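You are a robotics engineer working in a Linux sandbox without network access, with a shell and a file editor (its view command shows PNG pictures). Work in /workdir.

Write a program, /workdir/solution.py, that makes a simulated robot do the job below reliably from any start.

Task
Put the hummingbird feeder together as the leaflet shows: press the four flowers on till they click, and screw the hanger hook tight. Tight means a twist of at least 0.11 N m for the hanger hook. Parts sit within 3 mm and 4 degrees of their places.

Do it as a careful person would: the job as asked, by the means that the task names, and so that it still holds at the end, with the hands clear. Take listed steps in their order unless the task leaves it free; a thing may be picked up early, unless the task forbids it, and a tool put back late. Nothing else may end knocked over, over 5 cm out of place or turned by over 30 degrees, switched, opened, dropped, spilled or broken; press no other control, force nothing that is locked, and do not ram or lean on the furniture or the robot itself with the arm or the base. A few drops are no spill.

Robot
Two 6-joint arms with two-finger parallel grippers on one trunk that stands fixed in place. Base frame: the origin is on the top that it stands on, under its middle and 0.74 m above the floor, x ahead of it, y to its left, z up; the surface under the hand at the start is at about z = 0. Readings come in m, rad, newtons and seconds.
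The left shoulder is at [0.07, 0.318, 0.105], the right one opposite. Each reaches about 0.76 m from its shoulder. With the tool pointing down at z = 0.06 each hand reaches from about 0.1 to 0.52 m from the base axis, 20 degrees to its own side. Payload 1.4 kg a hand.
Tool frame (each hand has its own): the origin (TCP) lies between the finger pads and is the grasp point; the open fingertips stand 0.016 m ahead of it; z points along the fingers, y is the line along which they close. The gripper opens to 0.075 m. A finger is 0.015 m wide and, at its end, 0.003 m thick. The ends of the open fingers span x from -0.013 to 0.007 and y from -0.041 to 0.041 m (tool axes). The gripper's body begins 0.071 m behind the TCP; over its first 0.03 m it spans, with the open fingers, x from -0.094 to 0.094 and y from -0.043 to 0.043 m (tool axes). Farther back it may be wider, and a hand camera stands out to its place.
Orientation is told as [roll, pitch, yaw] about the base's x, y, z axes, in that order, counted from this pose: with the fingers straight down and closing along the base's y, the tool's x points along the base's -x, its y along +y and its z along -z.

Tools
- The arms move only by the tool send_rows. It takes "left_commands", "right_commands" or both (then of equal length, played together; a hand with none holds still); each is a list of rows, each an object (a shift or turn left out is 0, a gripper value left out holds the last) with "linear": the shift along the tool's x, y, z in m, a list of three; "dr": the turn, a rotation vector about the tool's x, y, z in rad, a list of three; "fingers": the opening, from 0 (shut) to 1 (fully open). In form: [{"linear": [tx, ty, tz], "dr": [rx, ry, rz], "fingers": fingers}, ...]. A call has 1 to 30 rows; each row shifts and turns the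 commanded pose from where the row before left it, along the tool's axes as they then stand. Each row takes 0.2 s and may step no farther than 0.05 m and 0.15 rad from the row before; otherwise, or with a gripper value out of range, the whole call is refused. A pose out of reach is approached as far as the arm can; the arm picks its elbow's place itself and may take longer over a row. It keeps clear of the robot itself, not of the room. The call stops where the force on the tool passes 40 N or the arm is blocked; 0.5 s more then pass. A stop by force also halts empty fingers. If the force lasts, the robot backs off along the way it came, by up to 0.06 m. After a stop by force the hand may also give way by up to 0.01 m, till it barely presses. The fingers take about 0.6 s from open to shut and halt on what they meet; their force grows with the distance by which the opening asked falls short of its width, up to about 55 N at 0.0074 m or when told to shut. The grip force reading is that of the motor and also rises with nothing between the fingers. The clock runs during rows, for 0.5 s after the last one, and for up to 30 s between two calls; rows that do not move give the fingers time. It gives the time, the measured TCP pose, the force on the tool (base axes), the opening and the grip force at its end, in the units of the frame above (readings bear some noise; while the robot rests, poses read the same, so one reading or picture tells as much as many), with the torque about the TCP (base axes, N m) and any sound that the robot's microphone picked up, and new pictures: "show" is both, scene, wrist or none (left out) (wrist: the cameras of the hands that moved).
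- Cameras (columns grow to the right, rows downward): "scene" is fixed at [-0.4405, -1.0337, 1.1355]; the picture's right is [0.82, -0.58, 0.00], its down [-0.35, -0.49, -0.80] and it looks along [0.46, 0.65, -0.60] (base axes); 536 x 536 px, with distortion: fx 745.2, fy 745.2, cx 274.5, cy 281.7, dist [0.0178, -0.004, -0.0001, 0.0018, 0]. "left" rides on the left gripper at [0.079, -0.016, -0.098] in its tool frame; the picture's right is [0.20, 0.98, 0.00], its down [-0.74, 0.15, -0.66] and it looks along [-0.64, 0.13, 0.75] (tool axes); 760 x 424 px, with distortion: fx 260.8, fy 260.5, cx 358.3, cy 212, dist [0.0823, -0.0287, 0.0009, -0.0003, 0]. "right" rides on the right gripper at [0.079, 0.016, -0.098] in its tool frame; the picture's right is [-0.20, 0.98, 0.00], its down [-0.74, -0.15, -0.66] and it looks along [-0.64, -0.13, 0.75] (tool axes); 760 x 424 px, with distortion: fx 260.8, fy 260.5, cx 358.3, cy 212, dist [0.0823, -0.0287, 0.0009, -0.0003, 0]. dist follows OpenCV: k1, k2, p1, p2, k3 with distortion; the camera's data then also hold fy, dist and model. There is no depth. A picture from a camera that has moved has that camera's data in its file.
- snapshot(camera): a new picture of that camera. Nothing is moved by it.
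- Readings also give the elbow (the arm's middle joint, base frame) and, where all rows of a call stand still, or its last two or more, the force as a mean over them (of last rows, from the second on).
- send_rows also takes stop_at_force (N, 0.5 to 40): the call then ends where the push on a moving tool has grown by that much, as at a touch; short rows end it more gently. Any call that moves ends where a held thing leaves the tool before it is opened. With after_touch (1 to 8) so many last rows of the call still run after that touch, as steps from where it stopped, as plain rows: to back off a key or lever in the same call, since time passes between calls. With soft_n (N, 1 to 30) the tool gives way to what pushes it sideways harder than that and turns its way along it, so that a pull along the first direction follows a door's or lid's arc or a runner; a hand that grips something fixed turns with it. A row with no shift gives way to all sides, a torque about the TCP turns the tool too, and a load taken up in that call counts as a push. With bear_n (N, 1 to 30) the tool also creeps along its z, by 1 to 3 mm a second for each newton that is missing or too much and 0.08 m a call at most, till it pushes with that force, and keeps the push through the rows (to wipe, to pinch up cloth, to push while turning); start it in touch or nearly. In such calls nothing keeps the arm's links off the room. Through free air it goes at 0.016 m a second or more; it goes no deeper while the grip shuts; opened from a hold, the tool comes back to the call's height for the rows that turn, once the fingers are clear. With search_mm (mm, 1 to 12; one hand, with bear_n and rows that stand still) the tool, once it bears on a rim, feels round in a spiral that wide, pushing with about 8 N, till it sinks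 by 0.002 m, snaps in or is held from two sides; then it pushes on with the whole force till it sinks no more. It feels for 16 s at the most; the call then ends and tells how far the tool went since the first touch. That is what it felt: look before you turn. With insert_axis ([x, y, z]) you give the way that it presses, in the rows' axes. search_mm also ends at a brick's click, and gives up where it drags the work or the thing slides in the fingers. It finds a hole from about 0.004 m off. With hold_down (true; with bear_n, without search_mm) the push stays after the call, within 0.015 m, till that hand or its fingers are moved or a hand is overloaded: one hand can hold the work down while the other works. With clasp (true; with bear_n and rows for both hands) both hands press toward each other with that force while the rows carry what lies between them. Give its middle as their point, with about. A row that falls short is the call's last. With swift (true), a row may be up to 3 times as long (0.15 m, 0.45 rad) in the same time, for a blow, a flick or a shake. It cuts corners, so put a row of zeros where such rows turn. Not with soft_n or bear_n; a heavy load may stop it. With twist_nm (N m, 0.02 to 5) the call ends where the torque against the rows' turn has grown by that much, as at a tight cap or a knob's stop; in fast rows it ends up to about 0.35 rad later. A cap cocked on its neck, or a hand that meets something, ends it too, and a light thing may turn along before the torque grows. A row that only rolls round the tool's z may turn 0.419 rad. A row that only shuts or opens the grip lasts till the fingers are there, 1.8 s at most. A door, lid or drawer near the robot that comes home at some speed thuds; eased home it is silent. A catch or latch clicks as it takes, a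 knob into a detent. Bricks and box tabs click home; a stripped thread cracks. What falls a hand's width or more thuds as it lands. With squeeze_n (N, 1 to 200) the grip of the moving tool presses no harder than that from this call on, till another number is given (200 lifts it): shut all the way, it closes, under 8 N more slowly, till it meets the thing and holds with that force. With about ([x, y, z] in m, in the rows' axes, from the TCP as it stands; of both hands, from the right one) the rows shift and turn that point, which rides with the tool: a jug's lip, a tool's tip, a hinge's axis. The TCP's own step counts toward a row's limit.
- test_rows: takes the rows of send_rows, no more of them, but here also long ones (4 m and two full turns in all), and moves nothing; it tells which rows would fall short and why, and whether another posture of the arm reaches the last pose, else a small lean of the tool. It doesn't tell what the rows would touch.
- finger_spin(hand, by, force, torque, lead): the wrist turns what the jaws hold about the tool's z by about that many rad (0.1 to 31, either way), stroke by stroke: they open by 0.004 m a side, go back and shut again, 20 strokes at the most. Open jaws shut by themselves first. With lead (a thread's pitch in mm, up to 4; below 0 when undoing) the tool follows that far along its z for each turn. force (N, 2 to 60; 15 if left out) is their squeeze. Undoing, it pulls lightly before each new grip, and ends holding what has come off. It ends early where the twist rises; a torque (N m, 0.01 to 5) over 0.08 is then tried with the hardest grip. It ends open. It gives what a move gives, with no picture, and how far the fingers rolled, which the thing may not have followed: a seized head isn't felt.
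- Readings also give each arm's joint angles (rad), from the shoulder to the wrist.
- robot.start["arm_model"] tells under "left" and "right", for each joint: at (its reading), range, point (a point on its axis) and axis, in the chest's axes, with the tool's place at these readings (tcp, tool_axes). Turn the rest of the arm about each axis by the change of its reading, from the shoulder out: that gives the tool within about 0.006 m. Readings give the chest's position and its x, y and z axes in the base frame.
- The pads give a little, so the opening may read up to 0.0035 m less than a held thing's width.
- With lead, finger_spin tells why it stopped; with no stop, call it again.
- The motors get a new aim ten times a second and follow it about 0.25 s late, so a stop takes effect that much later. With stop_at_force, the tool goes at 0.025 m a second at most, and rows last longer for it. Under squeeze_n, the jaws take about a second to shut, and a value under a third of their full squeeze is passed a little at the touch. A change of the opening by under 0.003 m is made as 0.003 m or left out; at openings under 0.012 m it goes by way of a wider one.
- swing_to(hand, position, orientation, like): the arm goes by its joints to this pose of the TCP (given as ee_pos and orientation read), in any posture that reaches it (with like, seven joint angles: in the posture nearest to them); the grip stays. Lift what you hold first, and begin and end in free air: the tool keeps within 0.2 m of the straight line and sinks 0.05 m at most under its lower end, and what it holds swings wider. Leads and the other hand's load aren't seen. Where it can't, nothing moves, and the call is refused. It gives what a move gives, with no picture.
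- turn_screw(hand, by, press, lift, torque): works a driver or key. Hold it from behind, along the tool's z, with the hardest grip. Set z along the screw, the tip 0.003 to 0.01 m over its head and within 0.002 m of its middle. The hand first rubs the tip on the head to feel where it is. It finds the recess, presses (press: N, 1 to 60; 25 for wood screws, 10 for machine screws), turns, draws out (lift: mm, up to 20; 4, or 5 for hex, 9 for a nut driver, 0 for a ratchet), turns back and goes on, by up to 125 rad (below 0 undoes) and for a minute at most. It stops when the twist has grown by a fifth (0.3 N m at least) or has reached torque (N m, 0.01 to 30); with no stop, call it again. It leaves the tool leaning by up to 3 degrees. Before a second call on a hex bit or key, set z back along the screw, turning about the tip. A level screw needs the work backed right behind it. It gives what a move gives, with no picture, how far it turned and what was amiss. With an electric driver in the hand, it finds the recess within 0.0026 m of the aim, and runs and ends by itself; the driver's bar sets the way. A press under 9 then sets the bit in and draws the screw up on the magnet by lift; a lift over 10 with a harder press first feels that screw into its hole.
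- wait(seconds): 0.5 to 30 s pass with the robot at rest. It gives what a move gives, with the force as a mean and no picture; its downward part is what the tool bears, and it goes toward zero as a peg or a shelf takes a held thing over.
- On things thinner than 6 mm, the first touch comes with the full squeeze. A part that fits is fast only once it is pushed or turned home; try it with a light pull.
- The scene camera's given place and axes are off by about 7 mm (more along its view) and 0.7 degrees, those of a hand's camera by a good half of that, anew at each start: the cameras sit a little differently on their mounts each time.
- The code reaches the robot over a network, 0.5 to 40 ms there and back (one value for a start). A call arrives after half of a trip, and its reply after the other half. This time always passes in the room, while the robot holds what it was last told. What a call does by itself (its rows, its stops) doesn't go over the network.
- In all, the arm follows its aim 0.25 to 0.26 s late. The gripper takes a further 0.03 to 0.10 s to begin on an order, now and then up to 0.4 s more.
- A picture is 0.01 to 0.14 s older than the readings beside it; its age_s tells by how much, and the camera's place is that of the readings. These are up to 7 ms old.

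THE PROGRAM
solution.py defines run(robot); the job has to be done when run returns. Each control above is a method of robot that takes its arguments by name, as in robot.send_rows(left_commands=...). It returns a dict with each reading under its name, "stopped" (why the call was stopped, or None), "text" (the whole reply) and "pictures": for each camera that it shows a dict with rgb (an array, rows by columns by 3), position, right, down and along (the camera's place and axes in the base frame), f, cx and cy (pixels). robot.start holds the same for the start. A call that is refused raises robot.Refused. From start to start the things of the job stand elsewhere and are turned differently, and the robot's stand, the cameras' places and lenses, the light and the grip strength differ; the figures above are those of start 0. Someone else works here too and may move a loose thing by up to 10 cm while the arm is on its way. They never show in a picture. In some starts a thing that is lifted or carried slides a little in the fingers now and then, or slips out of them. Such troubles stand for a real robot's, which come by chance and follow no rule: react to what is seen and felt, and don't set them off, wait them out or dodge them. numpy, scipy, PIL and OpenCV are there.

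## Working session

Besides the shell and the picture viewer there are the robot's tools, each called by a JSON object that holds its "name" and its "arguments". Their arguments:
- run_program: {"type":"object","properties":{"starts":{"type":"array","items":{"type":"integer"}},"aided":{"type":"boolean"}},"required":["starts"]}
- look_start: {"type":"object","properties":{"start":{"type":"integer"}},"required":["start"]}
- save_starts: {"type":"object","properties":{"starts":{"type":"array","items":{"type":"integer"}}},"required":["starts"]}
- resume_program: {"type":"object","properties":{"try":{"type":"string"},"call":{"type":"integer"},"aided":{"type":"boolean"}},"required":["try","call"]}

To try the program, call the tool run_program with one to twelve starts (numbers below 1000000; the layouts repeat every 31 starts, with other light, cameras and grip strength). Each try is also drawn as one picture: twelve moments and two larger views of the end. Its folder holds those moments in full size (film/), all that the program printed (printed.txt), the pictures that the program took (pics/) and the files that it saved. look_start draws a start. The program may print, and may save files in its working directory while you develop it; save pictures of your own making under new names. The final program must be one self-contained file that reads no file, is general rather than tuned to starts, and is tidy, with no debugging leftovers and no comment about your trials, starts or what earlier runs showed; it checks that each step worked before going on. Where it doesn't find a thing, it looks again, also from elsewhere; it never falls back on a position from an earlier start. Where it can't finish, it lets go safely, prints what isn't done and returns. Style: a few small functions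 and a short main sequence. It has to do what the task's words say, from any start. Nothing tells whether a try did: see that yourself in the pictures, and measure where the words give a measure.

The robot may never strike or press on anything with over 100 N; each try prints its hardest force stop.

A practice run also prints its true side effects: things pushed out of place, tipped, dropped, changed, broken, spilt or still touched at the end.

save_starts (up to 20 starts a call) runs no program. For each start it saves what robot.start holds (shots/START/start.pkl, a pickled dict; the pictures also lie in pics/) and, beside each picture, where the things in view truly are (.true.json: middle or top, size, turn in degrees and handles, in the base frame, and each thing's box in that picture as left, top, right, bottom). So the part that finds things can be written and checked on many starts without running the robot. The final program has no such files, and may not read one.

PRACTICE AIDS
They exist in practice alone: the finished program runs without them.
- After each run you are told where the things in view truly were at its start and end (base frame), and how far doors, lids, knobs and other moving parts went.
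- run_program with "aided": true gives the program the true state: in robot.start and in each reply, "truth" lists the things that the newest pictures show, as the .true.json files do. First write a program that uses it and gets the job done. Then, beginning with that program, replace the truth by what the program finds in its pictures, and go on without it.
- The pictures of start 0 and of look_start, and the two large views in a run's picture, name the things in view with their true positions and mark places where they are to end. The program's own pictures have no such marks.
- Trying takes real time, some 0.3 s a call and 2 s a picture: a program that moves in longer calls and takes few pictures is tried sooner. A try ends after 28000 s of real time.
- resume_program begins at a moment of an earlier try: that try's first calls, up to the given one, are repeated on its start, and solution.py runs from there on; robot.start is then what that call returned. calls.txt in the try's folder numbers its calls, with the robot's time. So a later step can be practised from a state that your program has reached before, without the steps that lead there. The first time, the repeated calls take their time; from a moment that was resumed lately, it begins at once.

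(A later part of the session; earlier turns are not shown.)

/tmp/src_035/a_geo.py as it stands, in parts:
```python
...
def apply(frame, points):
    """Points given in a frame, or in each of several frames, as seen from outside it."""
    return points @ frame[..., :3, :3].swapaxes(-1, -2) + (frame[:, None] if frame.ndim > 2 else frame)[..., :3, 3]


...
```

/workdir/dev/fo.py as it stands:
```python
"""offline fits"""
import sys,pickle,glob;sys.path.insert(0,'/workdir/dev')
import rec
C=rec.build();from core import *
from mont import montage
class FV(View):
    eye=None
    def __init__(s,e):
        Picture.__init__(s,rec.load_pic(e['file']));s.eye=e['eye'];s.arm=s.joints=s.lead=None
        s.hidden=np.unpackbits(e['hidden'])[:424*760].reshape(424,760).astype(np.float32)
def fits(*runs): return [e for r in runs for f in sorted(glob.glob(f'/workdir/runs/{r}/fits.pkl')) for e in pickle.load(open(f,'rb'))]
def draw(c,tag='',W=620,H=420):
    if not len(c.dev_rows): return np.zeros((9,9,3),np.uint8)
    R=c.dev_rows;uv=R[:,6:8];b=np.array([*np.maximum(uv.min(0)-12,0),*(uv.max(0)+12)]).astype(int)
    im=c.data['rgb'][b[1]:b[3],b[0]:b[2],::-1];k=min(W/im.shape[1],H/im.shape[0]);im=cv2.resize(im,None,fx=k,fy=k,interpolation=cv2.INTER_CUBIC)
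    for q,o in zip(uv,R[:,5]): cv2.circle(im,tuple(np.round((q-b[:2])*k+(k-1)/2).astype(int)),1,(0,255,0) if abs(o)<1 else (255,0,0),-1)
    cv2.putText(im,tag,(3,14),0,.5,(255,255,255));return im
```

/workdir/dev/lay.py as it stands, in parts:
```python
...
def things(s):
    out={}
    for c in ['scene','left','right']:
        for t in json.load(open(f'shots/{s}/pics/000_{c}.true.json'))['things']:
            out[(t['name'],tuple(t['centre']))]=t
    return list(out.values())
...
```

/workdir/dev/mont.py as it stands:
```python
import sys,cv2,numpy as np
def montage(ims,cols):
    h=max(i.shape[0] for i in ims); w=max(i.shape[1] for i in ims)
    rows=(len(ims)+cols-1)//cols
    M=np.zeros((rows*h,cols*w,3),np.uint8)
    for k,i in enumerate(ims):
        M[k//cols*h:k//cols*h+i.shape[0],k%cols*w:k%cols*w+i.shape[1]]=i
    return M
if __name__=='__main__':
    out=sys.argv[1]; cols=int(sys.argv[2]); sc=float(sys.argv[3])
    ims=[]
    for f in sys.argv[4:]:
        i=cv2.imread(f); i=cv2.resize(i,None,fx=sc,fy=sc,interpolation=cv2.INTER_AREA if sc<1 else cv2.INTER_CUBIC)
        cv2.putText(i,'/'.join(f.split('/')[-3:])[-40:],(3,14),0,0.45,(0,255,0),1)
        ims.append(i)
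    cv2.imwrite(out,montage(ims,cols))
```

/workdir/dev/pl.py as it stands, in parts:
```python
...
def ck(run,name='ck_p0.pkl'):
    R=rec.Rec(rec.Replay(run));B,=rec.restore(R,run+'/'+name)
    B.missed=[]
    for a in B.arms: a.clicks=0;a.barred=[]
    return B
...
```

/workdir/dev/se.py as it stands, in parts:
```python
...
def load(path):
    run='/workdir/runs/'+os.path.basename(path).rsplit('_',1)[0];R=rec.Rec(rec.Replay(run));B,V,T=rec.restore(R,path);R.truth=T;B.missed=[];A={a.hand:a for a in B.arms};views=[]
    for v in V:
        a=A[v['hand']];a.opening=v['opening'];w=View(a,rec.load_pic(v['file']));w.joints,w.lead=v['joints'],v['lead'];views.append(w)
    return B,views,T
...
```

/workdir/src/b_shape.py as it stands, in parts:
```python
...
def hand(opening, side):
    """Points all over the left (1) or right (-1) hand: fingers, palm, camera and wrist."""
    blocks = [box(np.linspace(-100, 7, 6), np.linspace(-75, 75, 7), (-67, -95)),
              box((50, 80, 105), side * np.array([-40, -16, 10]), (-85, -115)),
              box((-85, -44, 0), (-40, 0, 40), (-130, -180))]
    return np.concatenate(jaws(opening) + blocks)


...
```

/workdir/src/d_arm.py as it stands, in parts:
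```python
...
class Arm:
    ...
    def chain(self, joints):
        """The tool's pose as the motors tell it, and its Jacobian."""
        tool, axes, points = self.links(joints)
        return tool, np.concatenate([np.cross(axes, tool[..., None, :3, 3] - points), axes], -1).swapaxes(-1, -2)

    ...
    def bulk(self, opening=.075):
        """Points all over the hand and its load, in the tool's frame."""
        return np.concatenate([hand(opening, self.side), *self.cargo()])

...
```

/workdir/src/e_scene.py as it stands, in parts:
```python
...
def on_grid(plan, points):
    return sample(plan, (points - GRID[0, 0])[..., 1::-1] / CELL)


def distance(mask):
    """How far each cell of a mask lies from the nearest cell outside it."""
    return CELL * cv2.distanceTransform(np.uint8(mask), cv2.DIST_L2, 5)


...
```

```bash
cd /workdir; sed -n '1,19p;53,175p' runs/037_start117/log.txt | sed -E 's/ +/ /g; s/ dish \[[^]]*\]//' | cut -c1-150
```

```text
 nectar
 perch ring [2.55]
 feeder cover [8.45]
found [('dish', 3.5), ('ring', 2.5), ('over', 8.4)]
 feeder flower [6.86, 5.41, 4.97, 4.29]
 ant moat [1.69, 0.35, 0.05]
 hanger hook [0.16, 0.11, 0.11, 0.09]
found [('dish', 3.5), ('ring', 2.5), ('over', 8.4), ('ower', 6.9), ('ower', 5.4), ('ower', 5.0), ('ower', 4.3), ('moat', 1.7)]
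[]
 nectar
 perch ring [6.68]
 feeder cover [11.67, 0.12, 0.05, 0.05]
found [('dish', 9.2), ('ring', 6.7), ('over', 11.7)]
 feeder flower [12.05, 11.16, 9.3, 9.1, 0.1, 0.05]
 ant moat [3.75, 0.19, 0.04]
 hanger hook [0.2, 0.19, 0.17, 0.14]
found [('dish', 9.2), ('ring', 6.7), ('over', 11.7), ('ower', 12.0), ('ower', 11.2), ('ower', 9.1), ('ower', 9.3), ('moat', 3.8)]
; ring [-21. -5.]; cover [-16. -4.]; lower [-17. -2.]; lower [-16. -2.]; lower [-17. -3.]; lower [-19. -2.]; moat [-22. -6.]; 
== checkpoint p0 call 136 t 232 cpu 64 real 440
== checkpoint p1 call 203 t 347 cpu 71 real 588
 awkward 0.0
 take feeder cover right cost 0.40 pitch 10 [-0.07 -0.21 2.37 0.76 1.54 -0.01] 0.052
 vantage [-0.04 0. 0.04] [-0.88 -0.8 -0.79]
 spot feeder cover 0.9 0.9 [ 0.1 1.7 -0.1]
 [214 360s] down 28 e[0.9 0.4 0.3] 0.4d f[-1 0 2] w51.7 stops so far: 1, the hardest at 52 N
 [215 361s] down 14 e[ 0. -0.3 0.7] 0.3d f[0 0 4] w51.7 stops so far: 1, the hardest at 52 N
 [216 363s] down 0 e[-0.8 0.1 0.2] 0.1d f[-1 1 4] w51.7 stops so far: 1, the hardest at 52 N
 [217 364s] shut e[-0.7 0.2 0.1] 0.1d f[-1 0 5] w32.9 | true z 0 tilt 0 stops so far: 1, the hardest at 52 N
 held 0.96 [ 1.4 0.5 -0.3 -2.8 -1.7 0.7]
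 vantage [-0.08 -0.12 0. ] [-0.42 -0.28 -0.12]
 held 0.88 [-0.2 -0.3 -0.3 10.9 -3.4 0.9]
 spot feeder 0.75 0.75 [0.7 1.1 0.4]
 held 0.86 [0.2 0.3 0.2 3.6 4.3 8.6]
 spot feeder 0.94 0.94 [1.7 0.3 2.3]
 [232 381s] down 61 e[-0.2 0.2 -1.4] 0.5d f[7 7 3] w32.9 | true z 96 tilt 0 off [0 0] t0 stops so far: 1, the hardest at 52 N
 [233 383s] down 52 e[0.2 0.2 0.6] 0.2d f[7 6 3] w32.9 | true z 89 tilt 1 off [1 0] t0 stops so far: 1, the hardest at 52 N
 [234 384s] down 43 e[ 0.6 -0.1 -0.1] 0.2d f[7 6 2] w32.9 | true z 78 tilt 0 off [0 0] t0 stops so far: 1, the hardest at 52 N
 [235 385s] down 33 e[-0.3 0.2 -1.2] 0.1d f[7 6 2] w32.9 | true z 68 tilt 1 off [0 0] t0 stops so far: 1, the hardest at 52 N
 [236 387s] down 24 e[-0.9 -0.5 0.1] 0.2d f[4 3 2] w32.9 | true z 60 tilt 0 off [ 0 -1] t0 stops so far: 1, the hardest at 52 N
 [237 388s] down 15 e[ 0.2 0.1 -0. ] 0.1d f[0 2 3] w32.9 | true z 52 tilt 0 off [1 0] t0 stops so far: 1, the hardest at 52 N
 [238 389s] down 5 e[-0.2 -0.3 0.3] 0.2d f[-1 1 2] w32.9 | true z 43 tilt 0 off [0 0] t0 stops so far: 1, the hardest at 52 N
 [239 391s] down -4 e[-0.5 -1.2 1.8] 0.4d f[0 0 6] w32.9 | true z 35 tilt 0 off [ 0 -1] t0 stops so far: 1, the hardest at 52 N
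 placed feeder cover 0.61 [ 0.3 -0.2 -1.9] tilt [ 0.2 -0.3]
 spot feeder 0.83 0.83 [ 0.1 0.2 -0.1]
 [244 396s] done e[0. 0. 0.] 0.0d f[-7 -4 -4] w74.9 | true z 35 tilt 0 off [ 0 -1] t0 stops so far: 1, the hardest at 52 N
== checkpoint p2 call 244 t 396 cpu 73 real 655
 awkward 0.0
 take feeder flower left cost 0.51 pitch 10 [ 0.77 0.4 1.74 0.83 1.46 -0.8 ] 0.05
 vantage [0. 0. 0.] [-0.98 -0.9 -0.87]
 spot feeder flower 0.96 0.96 [ 0.5 -1.2 1.3]
 [256 412s] down 25 e[-5.9 0.5 -1.5] 0.7d f[ 0 -1 4] w50.0 stops so far: 1, the hardest at 52 N
 [257 413s] down 13 e[-2.5 2.6 -1.5] 1.0d f[-1 0 3] w50.0 stops so far: 1, the hardest at 52 N
 [258 414s] down 0 e[-3.2 2.3 -2.5] 1.2d f[-1 0 4] w50.0 stops so far: 1, the hardest at 52 N
 [259 415s] shut e[-1.3 1.1 -2.6] 0.7d f[0 0 6] w27.9 | true z 0 tilt 0 stops so far: 1, the hardest at 52 N
 held 0.75 [ -0.4 -1.1 0.5 -109.4 13.1 -642.9]
 vantage [-0. 0.06 0. ] [-0.77 -0.76 -0.74]
 held 0.97 [ -0.1 -0.1 -0.4 -114.2 -28.5 -615.8]
 spot feeder 0.81 0.81 [-0. 1.1 2.3]
 held 1.0 [ 0.5 -0.1 -0.8 -9.5 -23. -34.4]
 spot feeder 0.78 0.78 [-1.5 1.1 0.6]
 [276 435s] down 6 e[-6.2 2.8 -0.6] 0.5d f[-4 3 5] w27.9 | true z 53 tilt 2 off [-6 4] t0 stops so far: 1, the hardest at 52 N
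 [277 436s] down -4 e[-5.5 2.6 8.8] 0.9d f[-8 8 6] w27.9 | true z 53 tilt 2 off [-5 4] t0 stops so far: 1, the hardest at 52 N
 held 1.0 [ 0.5 -0.1 -0.8 -173.5 -20.4 -1241.1]
 spot feeder 0.75 0.75 [-0.4 -0.7 -0.5]
 [283 443s] down 5 e[-6.8 5.3 2.9] 1.5d f[ 5 -9 6] w27.9 | true z 53 tilt 4 off [-3 4] t0 stops so far: 1, the hardest at 52 N
 [284 444s] down -4 e[-6.9 4.9 10.3] 1.5d f[-4 2 10] w27.9 | true z 53 tilt 3 off [-3 4] t0 stops so far: 1, the hardest at 52 N
 held 0.97 [ 0.3 -0.1 -0.4 -173.5 -10.5 -1204.7]
 spot feeder 0.77 0.77 [ 0. -0.1 0.1]
 [290 451s] down 6 e[-5.7 6.2 1.7] 1.4d f[ 6 -9 4] w27.9 | true z 53 tilt 3 off [1 2] t0 stops so far: 1, the hardest at 52 N
 [291 452s] down -4 e[-3.9 3.9 9.4] 1.0d f[-5 4 5] w27.9 | true z 52 tilt 2 off [1 1] t0 stops so far: 1, the hardest at 52 N
 held 0.98 [ 0.3 -0. -0.3 -180.2 -25. -1257.8]
 spot feeder 0.77 0.77 [0.6 0.1 0.2]
 [296 458s] down 5 e[-5.9 5.4 3.1] 1.7d f[ 3 -9 9] w27.9 | true z 53 tilt 3 off [0 3] t0 stops so far: 1, the hardest at 52 N
 [297 459s] down -4 e[-6.3 5.4 10.7] 1.4d f[ 0 -3 13] w27.9 | true z 53 tilt 3 off [0 3] t0 stops so far: 1, the hardest at 52 N
 held 0.96 [ 0.2 -0.1 -0.3 1.6 0.7 6.1]
 spot feeder 0.73 0.73 [ 0.5 -0.1 0.4]
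 [303 466s] down 10 e[-5.1 10.5 -1.5] 2.6d f[ 6 -6 7] w27.9 | true z 53 tilt 4 off [0 4] t0 stops so far: 1, the hardest at 52 N
 [304 467s] down 3 e[-4.4 2.6 2.1] 1.5d f[-6 10 1] w27.9 | true z 51 tilt 3 off [ 1 -1] t0 stops so far: 1, the hardest at 52 N
 [305 469s] down -4 e[-4.5 2.4 8.5] 1.4d f[-8 9 3] w27.9 | true z 51 tilt 3 off [ 1 -1] t0 stops so far: 1, the hardest at 52 N
 held 0.95 [ 0.1 0. -0.1 -2. 3.2 -2. ]
 spot feeder 0.75 0.75 [-0.8 -1.1 -0.3]
 [312 476s] down 10 e[-6.3 5.4 -3.2] 2.0d f[ 2 -4 7] w27.9 | true z 52 tilt 3 off [3 0] t0 stops so far: 1, the hardest at 52 N
 [313 477s] down 3 e[-1.8 1.8 3.4] 0.8d f[-7 9 1] w27.9 | true z 53 tilt 2 off [ 7 -3] t0 stops so far: 1, the hardest at 52 N
 [314 479s] down -4 e[-1.5 0.5 10.6] 0.5d f[ 1 -4 14] w27.9 | true z 53 tilt 2 off [ 7 -3] t0 stops so far: 1, the hardest at 52 N
 vantage [-0.04 0.12 0. ] [-0.75 -0.74 -0.73]
 held 1.0 [-0.3 -0.1 0.5 1. 20. 5.3]
 spot feeder 0.82 0.82 [1.6 0.3 0.6]
 held 0.96 [ 0.1 0.1 -0.2 -1.8 -20.9 -16.8]
 spot feeder 0.78 0.78 [-1.1 1.4 -0.1]
 [327 495s] down 6 e[-2.5 -1.4 -1.5] 0.7d f[0 0 4] w27.9 | true z 51 tilt 1 off [-1 0] t0 stops so far: 1, the hardest at 52 N
 [328 496s] down -4 e[-2.6 -1.6 3.6] 1.0d f[ 2 -4 10] w27.9 | true z 46 tilt 2 off [0 0] t0 stops so far: 1, the hardest at 52 N
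 [329 498s] press 10 e[-0.3 -1. -1.6] 0.4d f[ 2 -3 14] w27.9 | true z 45 tilt 2 off [0 0] t0 heard: snap stops so far: 1, the hardest at 52 N
 spot feeder 0.76 0.76 [-1.2 -3.1 0.7]
 placed feeder flower 0.97 [ 1. 3.4 -0. ] tilt [0.1 1.1]
 spot feeder 0.78 0.78 [ 0.2 -0.1 0.8]
 [335 506s] done e[0. 0. 0.] 0.0d f[ 1 -3 1] w75.0 | true z 46 tilt 0 off [-1 0] t0 stops so far: 1, the hardest at 52 N
== checkpoint p3 call 335 t 506 cpu 79 real 850
 awkward 0.0
 take feeder flower right cost 0.29 pitch 10 [1.13 0.75 1.15 0.99 1.55 0.14] 0.05
 vantage [0. 0. 0.] [-0.94 -0.85 -0.83]
 spot feeder flower 0.81 0.81 [ 1.4 -0.1 -0.4]
 [349 525s] down 25 e[ 0.5 -0.3 -0.5] 0.4d f[1 0 3] w49.8 stops so far: 1, the hardest at 52 N
 [350 526s] down 13 e[1.4 0.6 0.7] 0.3d f[1 0 3] w49.8 stops so far: 1, the hardest at 52 N
 [351 528s] down 0 e[ 1.1 -0.5 -0.4] 0.3d f[0 0 3] w49.8 stops so far: 1, the hardest at 52 N
 [352 528s] shut e[ 1.2 -0.5 -0.7] 0.2d f[-1 -4 4] w28.3 | true z 0 tilt 1 stops so far: 1, the hardest at 52 N
 held 0.84 [ 1.3 -1.2 0.2 -21.3 -40.2 -39.1]
 vantage [-0. -0.06 0. ] [-0.82 -0.79 -0.76]
 held 0.96 [ 0.6 0.2 -0.3 -36.4 -16.3 -22.5]
 spot feeder 0.73 0.73 [2. 0.9 0.8]
 held 0.8 [ 0.6 0.2 -0.9 -21.5 -16.2 -27.9]
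 spot feeder 0.74 0.74 [-1.2 0.2 -0.2]
 [369 549s] down 13 e[ 0.1 -0.1 0.7] 0.3d f[1 0 3] w28.3 | true z 59 tilt 6 off [ 3 -1] t0 stops so far: 1, the hardest at 52 N
 [370 550s] down 5 e[-0.3 -0.2 2.8] 0.4d f[4 2 9] w28.3 | true z 52 tilt 6 off [ 3 -2] t0 stops so far: 1, the hardest at 52 N
 [371 552s] down -4 e[ 0.2 -0.3 10.9] 0.4d f[ 3 3 15] w28.3 | true z 52 tilt 6 off [ 3 -2] t0 stops so far: 1, the hardest at 52 N
 held 0.84 [ 0.5 0.3 -0.9 -11.8 -25.5 28.2]
 spot feeder 0.75 0.75 [ 0.4 -0. 0.4]
 [376 556s] down 13 e[1.9 0.6 1.4] 0.5d f[-6 -5 -1] w28.3 | true z 58 tilt 7 off [6 0] t0 stops so far: 1, the hardest at 52 N
 [377 558s] down 4 e[-0.2 -0.9 3.8] 0.2d f[2 1 8] w28.3 | true z 52 tilt 8 off [ 4 -2] t0 stops so far: 1, the hardest at 52 N
 [378 559s] down -4 e[-0.3 -0.6 11.7] 0.4d f[ 4 2 14] w28.3 | true z 52 tilt 8 off [ 4 -2] t0 stops so far: 1, the hardest at 52 N
 held 0.86 [ 0.3 0.1 -0.7 -5.2 -12. -0.9]
 spot feeder 0.74 0.74 [ 0.5 -1.2 0.1]
 [383 564s] down 13 e[-1.2 0. 2.1] 0.2d f[0 1 4] w28.3 | true z 58 tilt 8 off [ 4 -2] t0 stops so far: 1, the hardest at 52 N
 [384 565s] down 5 e[-1.7 -0.1 4.2] 0.2d f[-1 0 7] w28.3 | true z 52 tilt 8 off [ 3 -2] t0 stops so far: 1, the hardest at 52 N
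 [385 567s] down -4 e[-1.9 0.2 12.4] 0.1d f[ 2 4 15] w28.3 | true z 52 tilt 8 off [ 3 -2] t0 stops so far: 1, the hardest at 52 N
 held 0.88 [ 0.2 0. -0.3 0.3 -10. 3.6]
 spot feeder 0.73 0.73 [-1.5 1.4 -0.7]
 [390 572s] down 15 e[-1.2 -2.5 0.4] 0.5d f[0 0 3] w28.3 | true z 56 tilt 9 off [ 5 -2] t0 stops so far: 1, the hardest at 52 N
 [391 573s] down 5 e[-0.1 -0.7 4.5] 0.4d f[ 3 2 11] w28.3 | true z 51 tilt 9 off [ 6 -1] t0 stops so far: 1, the hardest at 52 N
 [392 574s] down -4 e[-0.4 -0.8 13.1] 0.5d f[ 4 2 16] w28.3 | true z 51 tilt 9 off [ 6 -1] t0 stops so far: 1, the hardest at 52 N
 held 0.81 [ 0.3 0.2 -0.5 -4.1 0.5 -0.3]
 spot feeder 0.71 0.71 [0.6 0.3 1. ]
 [398 581s] down 13 e[-1. -0.9 0.1] 0.5d f[4 3 2] w28.3 | true z 55 tilt 9 off [ 3 -1] t0 stops so far: 1, the hardest at 52 N
 [399 582s] down 4 e[-1. -1.3 4.9] 0.4d f[0 1 8] w28.3 | true z 52 tilt 9 off [ 3 -1] t0 stops so far: 1, the hardest at 52 N
 [400 583s] down -4 e[-1.1 -1. 12.7] 0.3d f[ 1 0 14] w28.3 | true z 52 tilt 9 off [ 3 -1] t0 stops so far: 1, the hardest at 52 N
 held 0.85 [ 0.1 0. -0.3 0.3 -3.5 -2. ]
 spot feeder 0.7 0.7 [-0. -1.1 -1. ]
 [406 589s] down 14 e[-0.1 -0.1 0.3] 0.1d f[-1 1 3] w28.3 | true z 55 tilt 9 off [ 7 -1] t0 stops so far: 1, the hardest at 52 N
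 [407 590s] down 5 e[ 0.1 -0.9 5.5] 0.1d f[ 1 2 10] w28.3 | true z 51 tilt 9 off [ 8 -2] t0 stops so far: 1, the hardest at 52 N
 [408 592s] down -4 e[ 0.2 -1.1 14. ] 0.2d f[ 4 3 17] w28.3 | true z 51 tilt 9 off [ 8 -2] t0 stops so far: 1, the hardest at 52 N
 vantage [ 0. -0.06 0. ] [-0.81 -0.76 -0.76]
 held 0.89 [ -0.7 -0.2 1.3 -4.2 23.5 -24.8]
 spot feeder 0.75 0.75 [ 1.5 -0.6 0.2]
```

```bash
cd /workdir; timeout 550 python - <<'E'
import sys,os,io,contextlib,pickle;sys.path.insert(0,'/workdir/dev');import rec
import numpy as np
L=pickle.load(open('runs/037_start117/log.pkl','rb'))[1]
for k,(n,kw,r) in enumerate(L):
    if r.get('stopped'): print(k+1,n,list(kw),r['stopped'][:150],[ (h,r[h+'_ee_pos'],r[h+'_contact_force']) for h in('left','right') if h+'_commands' in kw],np.round(r['left_joint angles'],2),np.round(r['right_joint angles'],2))
    if n=='swing_to': print(k+1,n,kw['hand'],r['text'][:100].replace('\n',' '))
E
ls runs/037_start117/pics | sed -n '1,200p' | tr '\n' ' ' | cut -c1-1500; ls runs/037_start117/fit0[0-6]* | tr '\n' ' ' | sed 's/runs\/037_start117\///g'
```

```text
1 swing_to left t: 0.8 left_ee_pos: [0.3994, 0.2922, 0.1173] left_orientation: [-0.018, -0.002, 0.004] left_contact_
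3 swing_to right t: 4.8 left_ee_pos: [0.2408, 0.2993, 0.2752] left_orientation: [0.012, -0.693, -0.021] left_contact_
134 send_rows ['right_commands'] stopped in row 7 (right hand): the force on the tool passed its limit at 52 N (the readings are from after the stop); the commanded pose is now the me [('right', [0.3208, -0.5325, 0.3532], [-2.5, 4.9, -6.6])] [-0.29 -0.59  0.    1.69  1.36  1.57  0.  ] [-0.52 -0.02  0.    1.1   1.44  1.76 -1.7 ]
135 swing_to right t: 226.1 left_ee_pos: [0.2341, 0.3527, 0.2745] left_orientation: [-0.002, -0.684, 0.297] left_contac
548 swing_to left t: 761.7 left_ee_pos: [0.2279, 0.3594, 0.2738] left_orientation: [0.04, -0.665, 0.286] left_contact_
550 swing_to right t: 763.6 left_ee_pos: [0.2333, 0.3569, 0.2783] left_orientation: [0.003, -0.707, 0.311] left_contact
682 send_rows ['right_commands'] stopped in row 6 (right hand): the force on the tool passed its limit at 40 N (the readings are from after the stop); the commanded pose is now the me [('right', [0.3181, -0.5378, 0.3492], [-0.5, 0.9, -2.1])] [-0.3  -0.6   0.    1.7   1.35  1.57 -0.01] [-0.52  0.    0.    1.1   1.44  1.79 -1.66]
683 swing_to right t: 976.4 left_ee_pos: [0.2342, 0.3544, 0.2748] left_orientation: [0.007, -0.691, 0.286] left_contact
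880 swing_to left t: 1236.2 left_ee_pos: [0.2342, 0.3544, 0.275] left_orientation: [0.005, -0.693, 0.288] left_contact
882 swing_to right t: 1238.0 left_ee_pos: [0.2341, 0.354, 0.2748] left_orientation: [0.0, -0.691, 0.304] left_contact_f
1010 send_rows ['right_commands'] stopped in row 6 (right hand): the force on the tool passed its limit at 40 N (the readings are from after the stop); the commanded pose is now the me [('right', [0.3207, -0.537, 0.3481], [-0.1, 0.2, -0.2])] [-0.31 -0.6   0.    1.7   1.36  1.56 -0.01] [-0.51  0.    0.    1.1   1.44  1.79 -1.66]
1011 swing_to right t: 1443.2 left_ee_pos: [0.2316, 0.3543, 0.2745] left_orientation: [0.002, -0.686, 0.295] left_contac
1206 send_rows ['left_commands'] stopped in row 1 (left hand): the force on the tool passed its limit at 40 N (the readings are from after the stop); the commanded pose is now the mea [('left', [0.3359, 0.1722, 0.0167], [2.2, -0.1, 0.0])] [0.28 0.4  0.   1.82 1.03 1.49 0.8 ] [-0.29 -0.61  0.    1.72  1.35  1.56  0.01]
1207 swing_to left t: 1706.8 left_ee_pos: [0.3355, 0.1728, 0.017] left_orientation: [0.014, 0.127, 0.515] left_contact_
1212 swing_to left t: 1714.6 left_ee_pos: [0.2349, 0.353, 0.2761] left_orientation: [-0.002, -0.69, 0.3] left_contact_f
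1214 swing_to right t: 1716.5 left_ee_pos: [0.2338, 0.3524, 0.2766] left_orientation: [0.002, -0.697, 0.291] left_contac
000_left.json 000_left.png 000_right.json 000_right.png 000_scene.json 000_scene.png 011_left.json 011_left.png 015_left.json 015_left.png 018_left.json 018_left.png 022_left.json 022_left.png 025_left.json 025_left.png 032_left.json 032_left.png 036_left.json 036_left.png 041_left.json 041_left.png 045_left.json 045_left.png 052_right.json 052_right.png 058_right.json 058_right.png 063_right.json 063_right.png 067_right.json 067_right.png 071_right.json 071_right.png 078_right.json 078_right.png 081_right.json 081_right.png 086_right.json 086_right.png 090_right.json 090_right.png 095_left.json 095_left.png 1001_right.json 1001_right.png 1007_right.json 1007_right.png 100_left.json 100_left.png 1012_left.json 1012_left.png 1016_left.json 1016_left.png 1020_left.json 1020_left.png 1024_left.json 1024_left.png 1028_left.json 1028_left.png 1032_left.json 1032_left.png 1036_left.json 1036_left.png 1039_left.json 1039_left.png 1044_right.json 1044_right.png 1047_right.json 1047_right.png 104_left.json 104_left.png 1052_right.json 1052_right.png 1056_right.json 1056_right.png 1060_right.json 1060_right.png 1063_right.json 1063_right.png 1066_right.json 1066_right.png 1079_right.json 1079_right.png 107_left.json 107_left.png 1087_right.json 1087_right.png 1094_right.json 1094_right.png 1100_right.json 1100_right.png 1112_right.json 1112_right.png 1122_left.json 1122_left.png 112_left.json 112_left.png 1130_left.json 1130_left.png 1137_left.json 1137_left.png 1142_left.json 1142_lef
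fit001_spot100.jpg fit002_held98.jpg fit003_held96.jpg fit004_spot92.jpg fit005_held87.jpg fit006_held91.jpg fit007_spot95.jpg fit008_held90.jpg fit009_spot94.jpg fit010_placed.jpg fit011_spot91.jpg fit012_spot90.jpg fit013_held96.jpg fit014_held88.jpg fit015_spot75.jpg fit016_held86.jpg fit017_spot94.jpg fit018_placed.jpg fit019_spot83.jpg fit020_spot96.jpg fit021_held75.jpg fit022_held97.jpg fit023_spot81.jpg fit024_held100.jpg fit025_spot78.jpg fit026_held100.jpg fit027_spot75.jpg fit028_held97.jpg fit029_spot77.jpg fit030_held98.jpg fit031_spot77.jpg fit032_held96.jpg fit033_spot73.jpg fit034_held95.jpg fit035_spot75.jpg fit036_held100.jpg fit037_spot82.jpg fit038_held96.jpg fit039_spot78.jpg fit040_spot76.jpg fit041_placed.jpg fit042_spot78.jpg fit043_spot81.jpg fit044_held84.jpg fit045_held96.jpg fit046_spot73.jpg fit047_held80.jpg fit048_spot74.jpg fit049_held84.jpg fit050_spot75.jpg fit051_held86.jpg fit052_spot74.jpg fit053_held88.jpg fit054_spot73.jpg fit055_held81.jpg fit056_spot71.jpg fit057_held85.jpg fit058_spot70.jpg fit059_held89.jpg fit060_spot75.jpg fit061_held82.jpg fit062_spot74.jpg fit063_held90.jpg fit064_spot73.jpg fit065_held85.jpg fit066_spot73.jpg fit067_held88.jpg fit068_spot72.jpg fit069_held84.jpg 
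```

```bash
cd /workdir; ls runs/037_start117/pics | grep -E "^1[23][0-9]_.*png"; python dev/mont.py /tmp/m.png 2 1 runs/037_start117/pics/000_scene.png runs/037_start117/pics/000_right.png $(ls runs/037_start117/pics/1[23][0-9]_right.png | tail -2)
```

```text
120_left.png
124_left.png
131_right.png
138_right.png
```

View /tmp/m.png

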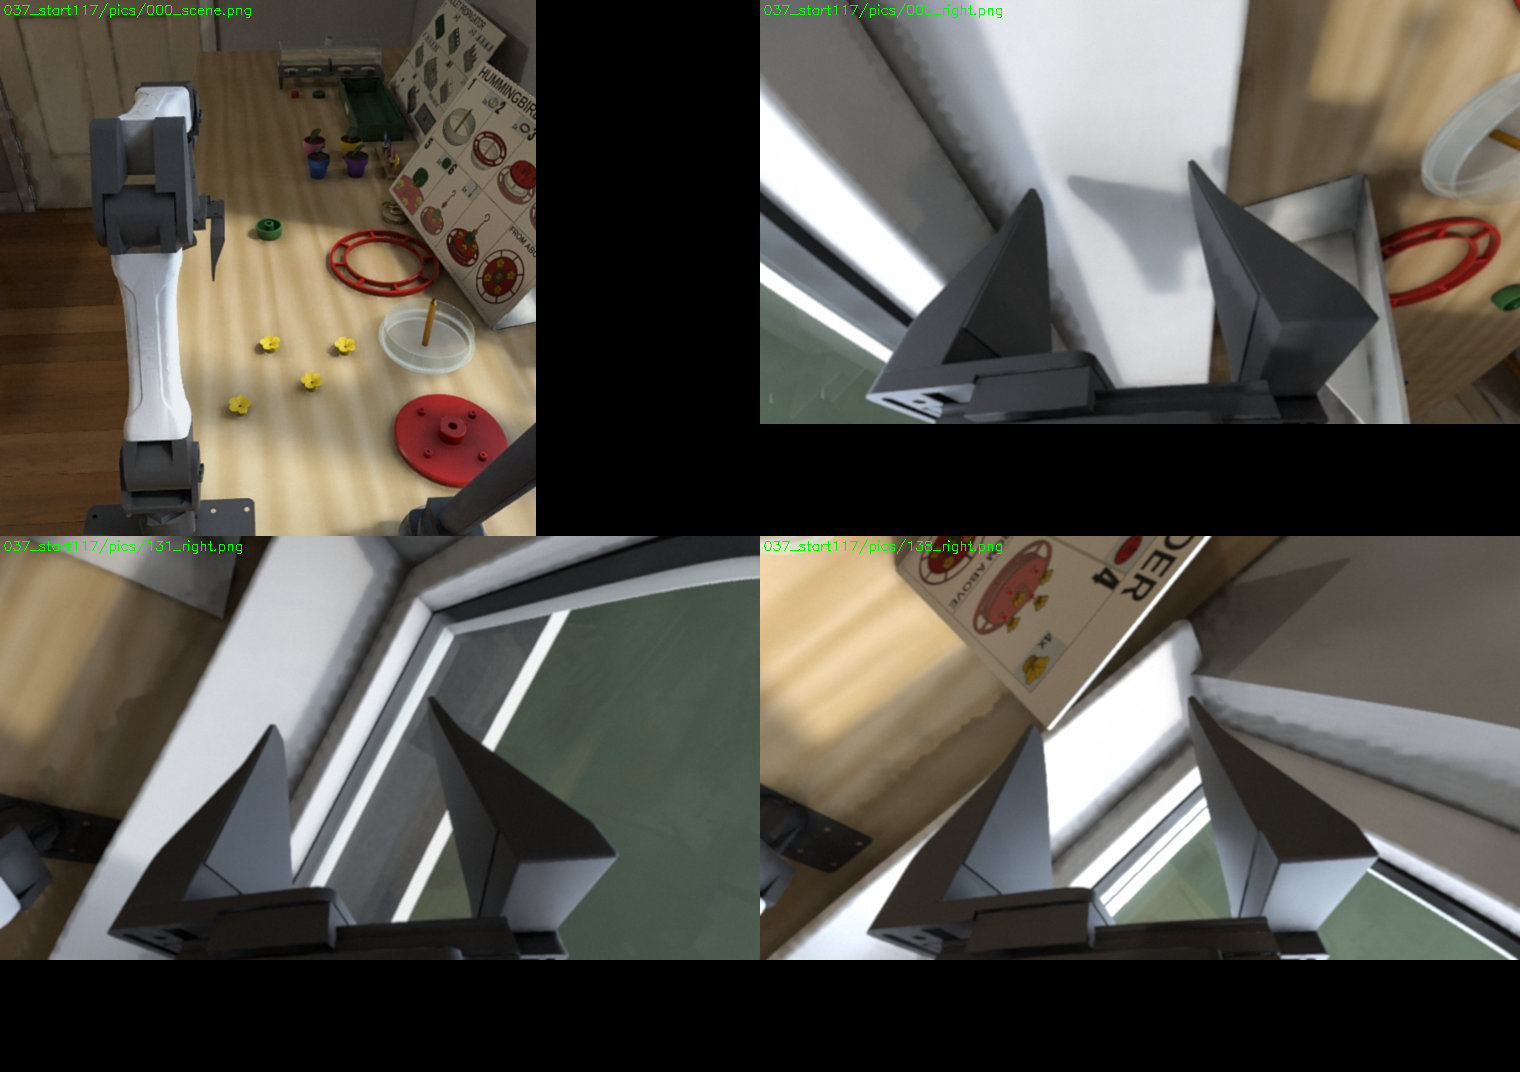

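```bash
cd /workdir; cat dev/lay.py; cat dev/hm.py; python - <<'E'
import sys;sys.path.insert(0,'dev')
from lay import *
for t in things(24): print(t['name'],t['centre'],t.get('size'),t.get('yaw'),t.get('tilt'))
E
ls shots | tr '\n' ' '; ls -d runs/*start24 runs/*start55 runs/*start86 2>/dev/null
```

```text
import json,glob,pickle,numpy as np
import cv2
def things(s):
    out={}
    for c in ['scene','left','right']:
        for t in json.load(open(f'shots/{s}/pics/000_{c}.true.json'))['things']:
            out[(t['name'],tuple(t['centre']))]=t
    return list(out.values())
if __name__=='__main__':
    ims=[]
    for s in range(32):
        T=things(s)
        print('---',s)
        im=np.full((260,420,3),255,np.uint8)
        P=lambda c:(int(210-c[1]*220),int(200-c[0]*220))
        for t in T:
            n=t['name']
            if any(k in n for k in['nectar','perch','cover','moat','hook','leaflet']): print('  ',n,t['centre'],t['size'],t['yaw'],t['tilt'],t['foot_top_z'],{k:v for k,v in t.items() if k not in['name','centre','size','yaw','tilt','foot_top_z','box']})
            col={'nectar dish':(200,150,0),'perch ring':(0,0,255),'feeder cover':(255,0,255),'ant moat':(0,160,0),'feeder flower':(0,200,220),'hanger hook':(0,80,160),'hook block':(0,0,0)}.get(n,(170,170,170))
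            if n=='hanger hook':
                cv2.circle(im,P(t['centre']),3,col,-1)
            elif 'leaflet' in n:
                a=np.radians(t['yaw']);u=np.array([np.cos(a),np.sin(a)])*t['size'][0]/2;c=np.array(t['centre'][:2])
                cv2.line(im,P(c-u),P(c+u),(0,0,0),2)
            else: cv2.circle(im,P(t['centre']),int(t['size'][0]*110),col,1)
        for y in(.3,-.3): cv2.circle(im,P((.06,y)),8,(0,0,0),-1); cv2.circle(im,P((.06,y)),int(.5*220),(220,220,220),1)
        cv2.putText(im,str(s),(5,20),0,.6,(0,0,0),2);cv2.rectangle(im,(0,0),(419,259),(0,0,0))
        ims.append(im)
    from mont import montage
    cv2.imwrite('dev/lay.png',montage(ims,4))
import sys;sys.path.insert(0,'/workdir/dev')
from pl import *
from mont import montage
from lay import things
def hm(run,name='ck_p0.pkl'):
    B=ck('/workdir/runs/'+run,name);H=B.heights();im=cv2.applyColorMap(np.uint8(np.sqrt(np.clip(H/.28,0,1))*255),cv2.COLORMAP_VIRIDIS)
    im[~B.table]=im[~B.table]*.7;k=2;im=cv2.resize(im,None,fx=k,fy=k,interpolation=cv2.INTER_NEAREST)
    P=lambda c:tuple(int(v) for v in ((np.array(c[:2])-GRID[0,0,:2])/CELL*k)[::-1])
    for t in things(int(run.split('start')[1])%31):
        if not any(n in t['name'] for n in('feeder','nectar','perch','moat')):
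            a=rad(t['yaw']);s=t['size'];box=cv2.boxPoints((P(t['centre']),(s[1]/CELL*k,s[0]/CELL*k),-t['yaw']));cv2.polylines(im,[np.int32(box)],True,(0,0,255),1)
    im=np.ascontiguousarray(im[::-1,::-1][:470,60:-60]);cv2.putText(im,run,(5,460),0,.6,(255,255,255));return im
if __name__=='__main__': cv2.imwrite('/workdir/dev/a.png',montage([hm(r) for r in sys.argv[1:]],2))
nectar dish [0.345, -0.071, 0.048] [0.145, 0.145, 0.096] -91.0 0
perch ring [0.565, -0.049, 0.006] [0.196, 0.196, 0.011] -176.0 0
feeder cover [0.167, -0.059, 0.015] [0.144, 0.144, 0.029] 173.0 0
ant moat [0.675, 0.158, 0.013] [0.051, 0.051, 0.026] 139.0 0
feeder flower [0.35, 0.17, 0.008] [0.03, 0.03, 0.016] -47.0 0
feeder flower [0.23, 0.217, 0.008] [0.03, 0.03, 0.016] -68.0 0
feeder flower [0.269, 0.114, 0.008] [0.03, 0.03, 0.016] 175.0 0
feeder flower [0.339, 0.055, 0.008] [0.03, 0.03, 0.016] 30.0 0
hanger hook [0.762, -0.139, 0.012] [0.031, 0.025, 0.117] -169.0 90
feeder leaflet [0.589, -0.238, 0.146] [0.42, 0.193, 0.265] -168.0 4
0 1 10 11 12 13 14 15 16 17 18 19 2 20 21 22 23 24 25 26 27 28 29 3 30 31 32 33 34 35 36 37 38 39 4 5 6 7 8 9 runs/008_start24
runs/033_start24
runs/035_start86
```

```bash
cd /workdir; grep -l "" runs/03[3-7]_*/log.txt | while read f; do n=$(awk '/^== checkpoint p0/{exit} /nectar dish \[/{c++} END{print c}' $f); [ "$n" -gt 1 ] && echo -n "$(basename $(dirname $f)) "; done; echo; python dev/hm.py 037_start117 037_start95
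```

```text
035_start107 035_start86 035_start91 037_start105 037_start116 037_start117 
```

View /workdir/dev/a.png

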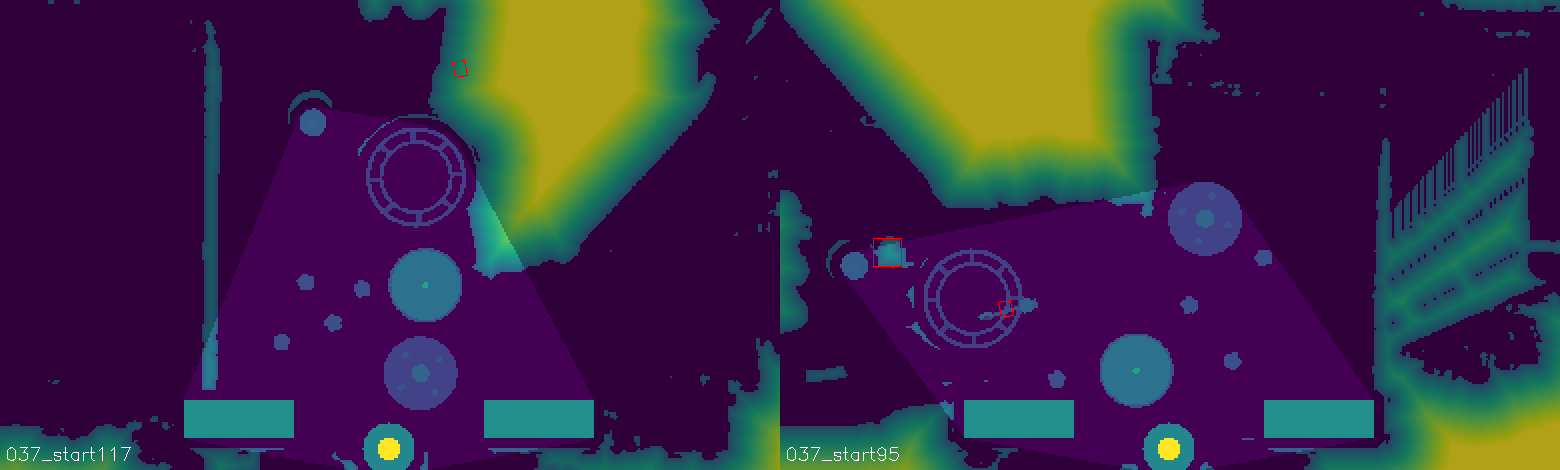

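```bash
cd /workdir; python - <<'E'
import sys;sys.path.insert(0,'dev')
from lay import *
for L in range(31):
    o=[]
    for t in things(L):
        c=t['centre']
        if any(k in t['name'] for k in['nectar','perch','cover','moat','hanger','flower']) and abs(c[1])>.42:
            o.append(f"{t['name'][-4:]}({c[0]:.2f},{c[1]:.2f}) r{np.hypot(c[0]-.06,abs(c[1])-.3):.2f} a{np.degrees(np.arctan2(abs(c[1])-.3,c[0]-.06)):.0f}")
    if o: print(L,*o)
E
cat dev/se.py | head -50
```

```text
0 ring(0.34,0.47) r0.33 a31 hook(0.36,0.55) r0.39 a40
2 moat(0.37,0.64) r0.46 a48
3 moat(0.48,0.51) r0.47 a26
4 over(0.37,-0.46) r0.34 a27 ower(0.27,-0.66) r0.41 a60 ower(0.14,-0.47) r0.19 a64
5 moat(0.46,0.43) r0.42 a18 hook(0.40,0.59) r0.45 a41
6 moat(0.25,0.58) r0.34 a56 hook(0.39,0.48) r0.38 a29
8 ring(0.34,0.43) r0.31 a25 hook(0.23,0.59) r0.34 a61
9 moat(0.58,0.52) r0.57 a23 hook(0.50,0.47) r0.47 a21
10 ring(0.29,0.46) r0.28 a36 moat(0.11,0.53) r0.23 a78 hook(0.41,0.60) r0.46 a40
11 ring(0.33,0.50) r0.33 a37 moat(0.42,0.70) r0.54 a48 hook(0.33,0.71) r0.49 a57
12 moat(0.59,0.43) r0.55 a13
13 moat(0.31,0.57) r0.37 a47
14 ring(0.36,0.47) r0.34 a29 moat(0.27,0.68) r0.43 a61 hook(0.18,0.59) r0.31 a67
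15 moat(0.16,0.47) r0.20 a59 hook(0.31,0.43) r0.28 a27
16 hook(0.56,0.49) r0.53 a21
17 over(0.19,-0.66) r0.39 a70 ower(0.23,-0.49) r0.25 a48
18 over(0.43,-0.43) r0.39 a19
21 over(0.27,-0.49) r0.29 a43 ower(0.40,-0.53) r0.41 a34
22 hook(0.52,0.51) r0.51 a25
23 ring(0.38,0.42) r0.34 a21 hook(0.56,0.59) r0.58 a30
25 ring(0.23,0.45) r0.22 a42 moat(0.56,0.61) r0.59 a32 hook(0.22,0.61) r0.34 a63
26 ring(0.23,0.44) r0.22 a41 moat(0.17,0.60) r0.32 a70 hook(0.30,0.52) r0.33 a43
27 moat(0.31,0.61) r0.40 a52
28 over(0.12,-0.50) r0.21 a73 ower(0.34,-0.49) r0.33 a34 ower(0.16,-0.65) r0.36 a73
29 over(0.41,-0.47) r0.39 a26 ower(0.17,-0.45) r0.19 a53 ower(0.10,-0.54) r0.24 a80 ower(0.29,-0.48) r0.30 a38
30 ring(0.31,0.44) r0.28 a29 moat(0.53,0.59) r0.56 a32 hook(0.43,0.69) r0.53 a46
"""offline survey evaluation"""
import sys;sys.path.insert(0,'/workdir/dev')
from fo import *
import os,time,io,contextlib
def load(path):
    run='/workdir/runs/'+os.path.basename(path).rsplit('_',1)[0];R=rec.Rec(rec.Replay(run));B,V,T=rec.restore(R,path);R.truth=T;B.missed=[];A={a.hand:a for a in B.arms};views=[]
    for v in V:
        a=A[v['hand']];a.opening=v['opening'];w=View(a,rec.load_pic(v['file']));w.joints,w.lead=v['joints'],v['lead'];views.append(w)
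    return B,views,T
def one(path):
    B,views,T=load(path);t0=time.process_time();o=os.path.basename(path)[:-4].replace('start','')+f' n{len(B.fitted)} '
    try:
        with contextlib.redirect_stdout(out:=io.StringIO()): B.study(views)
    except Trouble as e: return o+str(e)
    if not B.parts: return o+'NO DISH'
    for p in B.parts:
        t=rec.truth_of(rec.CUR,{'feeder':'nectar dish'}.get(p.shape.name,p.shape.name),p.pose[:3,3]);c=apply(p.pose,.0585*UP) if p.shape.name==HOOK.name else p.pose[:3,3]
        e=norm((c-t['centre'])[:2])*1e3 if t else -1
        if p.shape.name=='feeder' and len(B.fitted)>1:
            fl=[s for k,s in B.fitted if k is FLOWER];F=[np.array(t['centre']) for t in T if t['name']==FLOWER.name]
            if fl: o+='yaw%.0f '%max(min(norm((apply(p.pose,s[:3,3])-f)[:2]) for f in F)*1e3 for s in fl)
        if p.shape is not FLOWER or e>8 or support(p.track)<1: o+=f"{'STAND' if p.shape is STANDING else p.shape.name.split()[-1]} {support(p.track):.1f}/{e:.0f} "
    miss=[s.name.split()[-1] for s in set(KIT[len(B.fitted):]) if sum(p.shape.name==s.name for p in B.parts)<KIT[len(B.fitted):].count(s)]
    o+=' '.join(l.split()[1][:2]+l[l.index('['):] for l in out.getvalue().split('\n') if l.startswith('    ') and ('hook' in l or 'moat' in l or 'flower' in l))
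    return o+(f'MISS {miss}' if miss else '')+f' {time.process_time()-t0:.0f}s'
if __name__=='__main__':
    import multiprocessing as mp
    with mp.Pool(2) as P:
        for l in P.imap(one,sorted(f for a in sys.argv[1:] for f in glob.glob(f'/tmp/sv/*{a}*.pkl'))): print(l,flush=True)
```

```bash
cd /workdir; python - <<'E' 2>&1 | tail -40
import sys;sys.path.insert(0,'dev')
from pl import *
for r in '037_start117 035_start107 035_start91 037_start105 037_start116 037_start95 037_start100'.split():
    B=ck('/workdir/runs/'+r)
    for a in B.arms:
        for P in SWEEPS:
            T=a.chain(np.array(P))[0]
            if r=='037_start117' and a.side<0: print(T[:,:3,3].round(2).tolist())
            print(r,a.hand[0],(100*on_grid(distance(~B.table),T[None,:,:3,3])[0]).round().astype(int),(100*on_grid(B.clutter,apply(T,a.bulk())).max(1)).round().astype(int))
E
```

```text
037_start117 l [ 8  0  0  0  0  0  0  4 11] [5 5 0 0 0 0 4 5 5]
037_start117 l [20  5  0  0  0  0 15 23] [0 5 0 0 0 2 5 0]
[[0.23, -0.44, 0.32], [0.28, -0.32, 0.32], [0.25, -0.19, 0.32], [0.15, -0.1, 0.32], [0.02, -0.08, 0.32], [0.16, -0.1, 0.32], [0.27, -0.22, 0.32], [0.27, -0.39, 0.32], [0.15, -0.5, 0.32]]
037_start117 r [ 9  0  0  0  0  0  0  6 11] [0 0 0 0 4 0 0 0 1]
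[[0.32, -0.53, 0.35], [0.41, -0.34, 0.35], [0.35, -0.11, 0.35], [0.16, 0.03, 0.35], [0.28, -0.02, 0.35], [0.4, -0.23, 0.35], [0.37, -0.46, 0.35], [0.22, -0.61, 0.35]]
037_start117 r [21  8  0  0  0  0 17 23] [ 0 13 12  0  0 12  9  0]
035_start107 l [0 0 0 0 0 0 0 0 0] [3 3 0 0 7 0 0 0 5]
035_start107 l [0 0 0 0 0 0 0 0] [0 0 0 0 0 0 0 0]
035_start107 r [11  4  0  0  0  0  0  8 11] [21 11  1  0  7  0  2 13 20]
035_start107 r [23 13  0  0  0  4 21 23] [25 24  0  0  0  0 27 21]
035_start91 l [10  1  0  0  0  0  0  6 11] [12 14  1  0  5  0  8 14 13]
035_start91 l [22 10  0  0  0  0 18 23] [28 28  2  3  1  5 28 17]
035_start91 r [0 0 0 0 0 0 0 0 0] [1 3 0 1 3 0 0 2 2]
035_start91 r [0 0 0 0 0 0 0 6] [1 3 0 1 0 4 3 2]
037_start105 l [0 0 0 0 0 0 0 0 6] [2 0 0 0 3 2 0 0 8]
037_start105 l [ 4  0  0  0  0  0  0 14] [ 3  0  0  2  3  0  0 20]
037_start105 r [13  9  0  0  0  0  3 12 11] [ 4  3  2  1  3  3  1  3 11]
037_start105 r [25 21  3  0  0 14 25 24] [4 4 0 1 1 0 4 4]
037_start116 l [0 0 0 0 0 0 0 0 4] [ 3  3  2  3 12  3  2  4  7]
037_start116 l [ 1  0  0  0  0  0  0 12] [0 0 0 0 0 0 0 0]
037_start116 r [12  7  0  0  0  0  0 10 11] [ 5  5  0  0  9  2  0  5 10]
037_start116 r [25 17  0  0  0  9 23 24] [3 5 0 0 0 0 5 3]
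037_start95 l [0 0 0 0 0 0 0 0 0] [ 3  0  0  0  7  0  0  0 14]
037_start95 l [0 0 0 0 0 0 0 5] [3 0 0 0 0 0 1 4]
037_start95 r [10  3  0  0  0  0  0  8 11] [10  6  0  0  5  0  0  9 20]
037_start95 r [23 12  0  0  0  2 20 23] [11  8  0  0  0  0 10 11]
037_start100 l [ 6  0  0  0  0  0  0  1 10] [0 0 0 0 7 0 0 0 4]
037_start100 l [16  0  0  0  0  0 10 22] [7 8 0 0 0 0 8 8]
037_start100 r [ 6  0  0  0  0  0  0  2 11] [1 0 0 0 6 0 0 0 4]
037_start100 r [17  1  0  0  0  0 12 23] [15  0  0  0  0  0  0 17]
```

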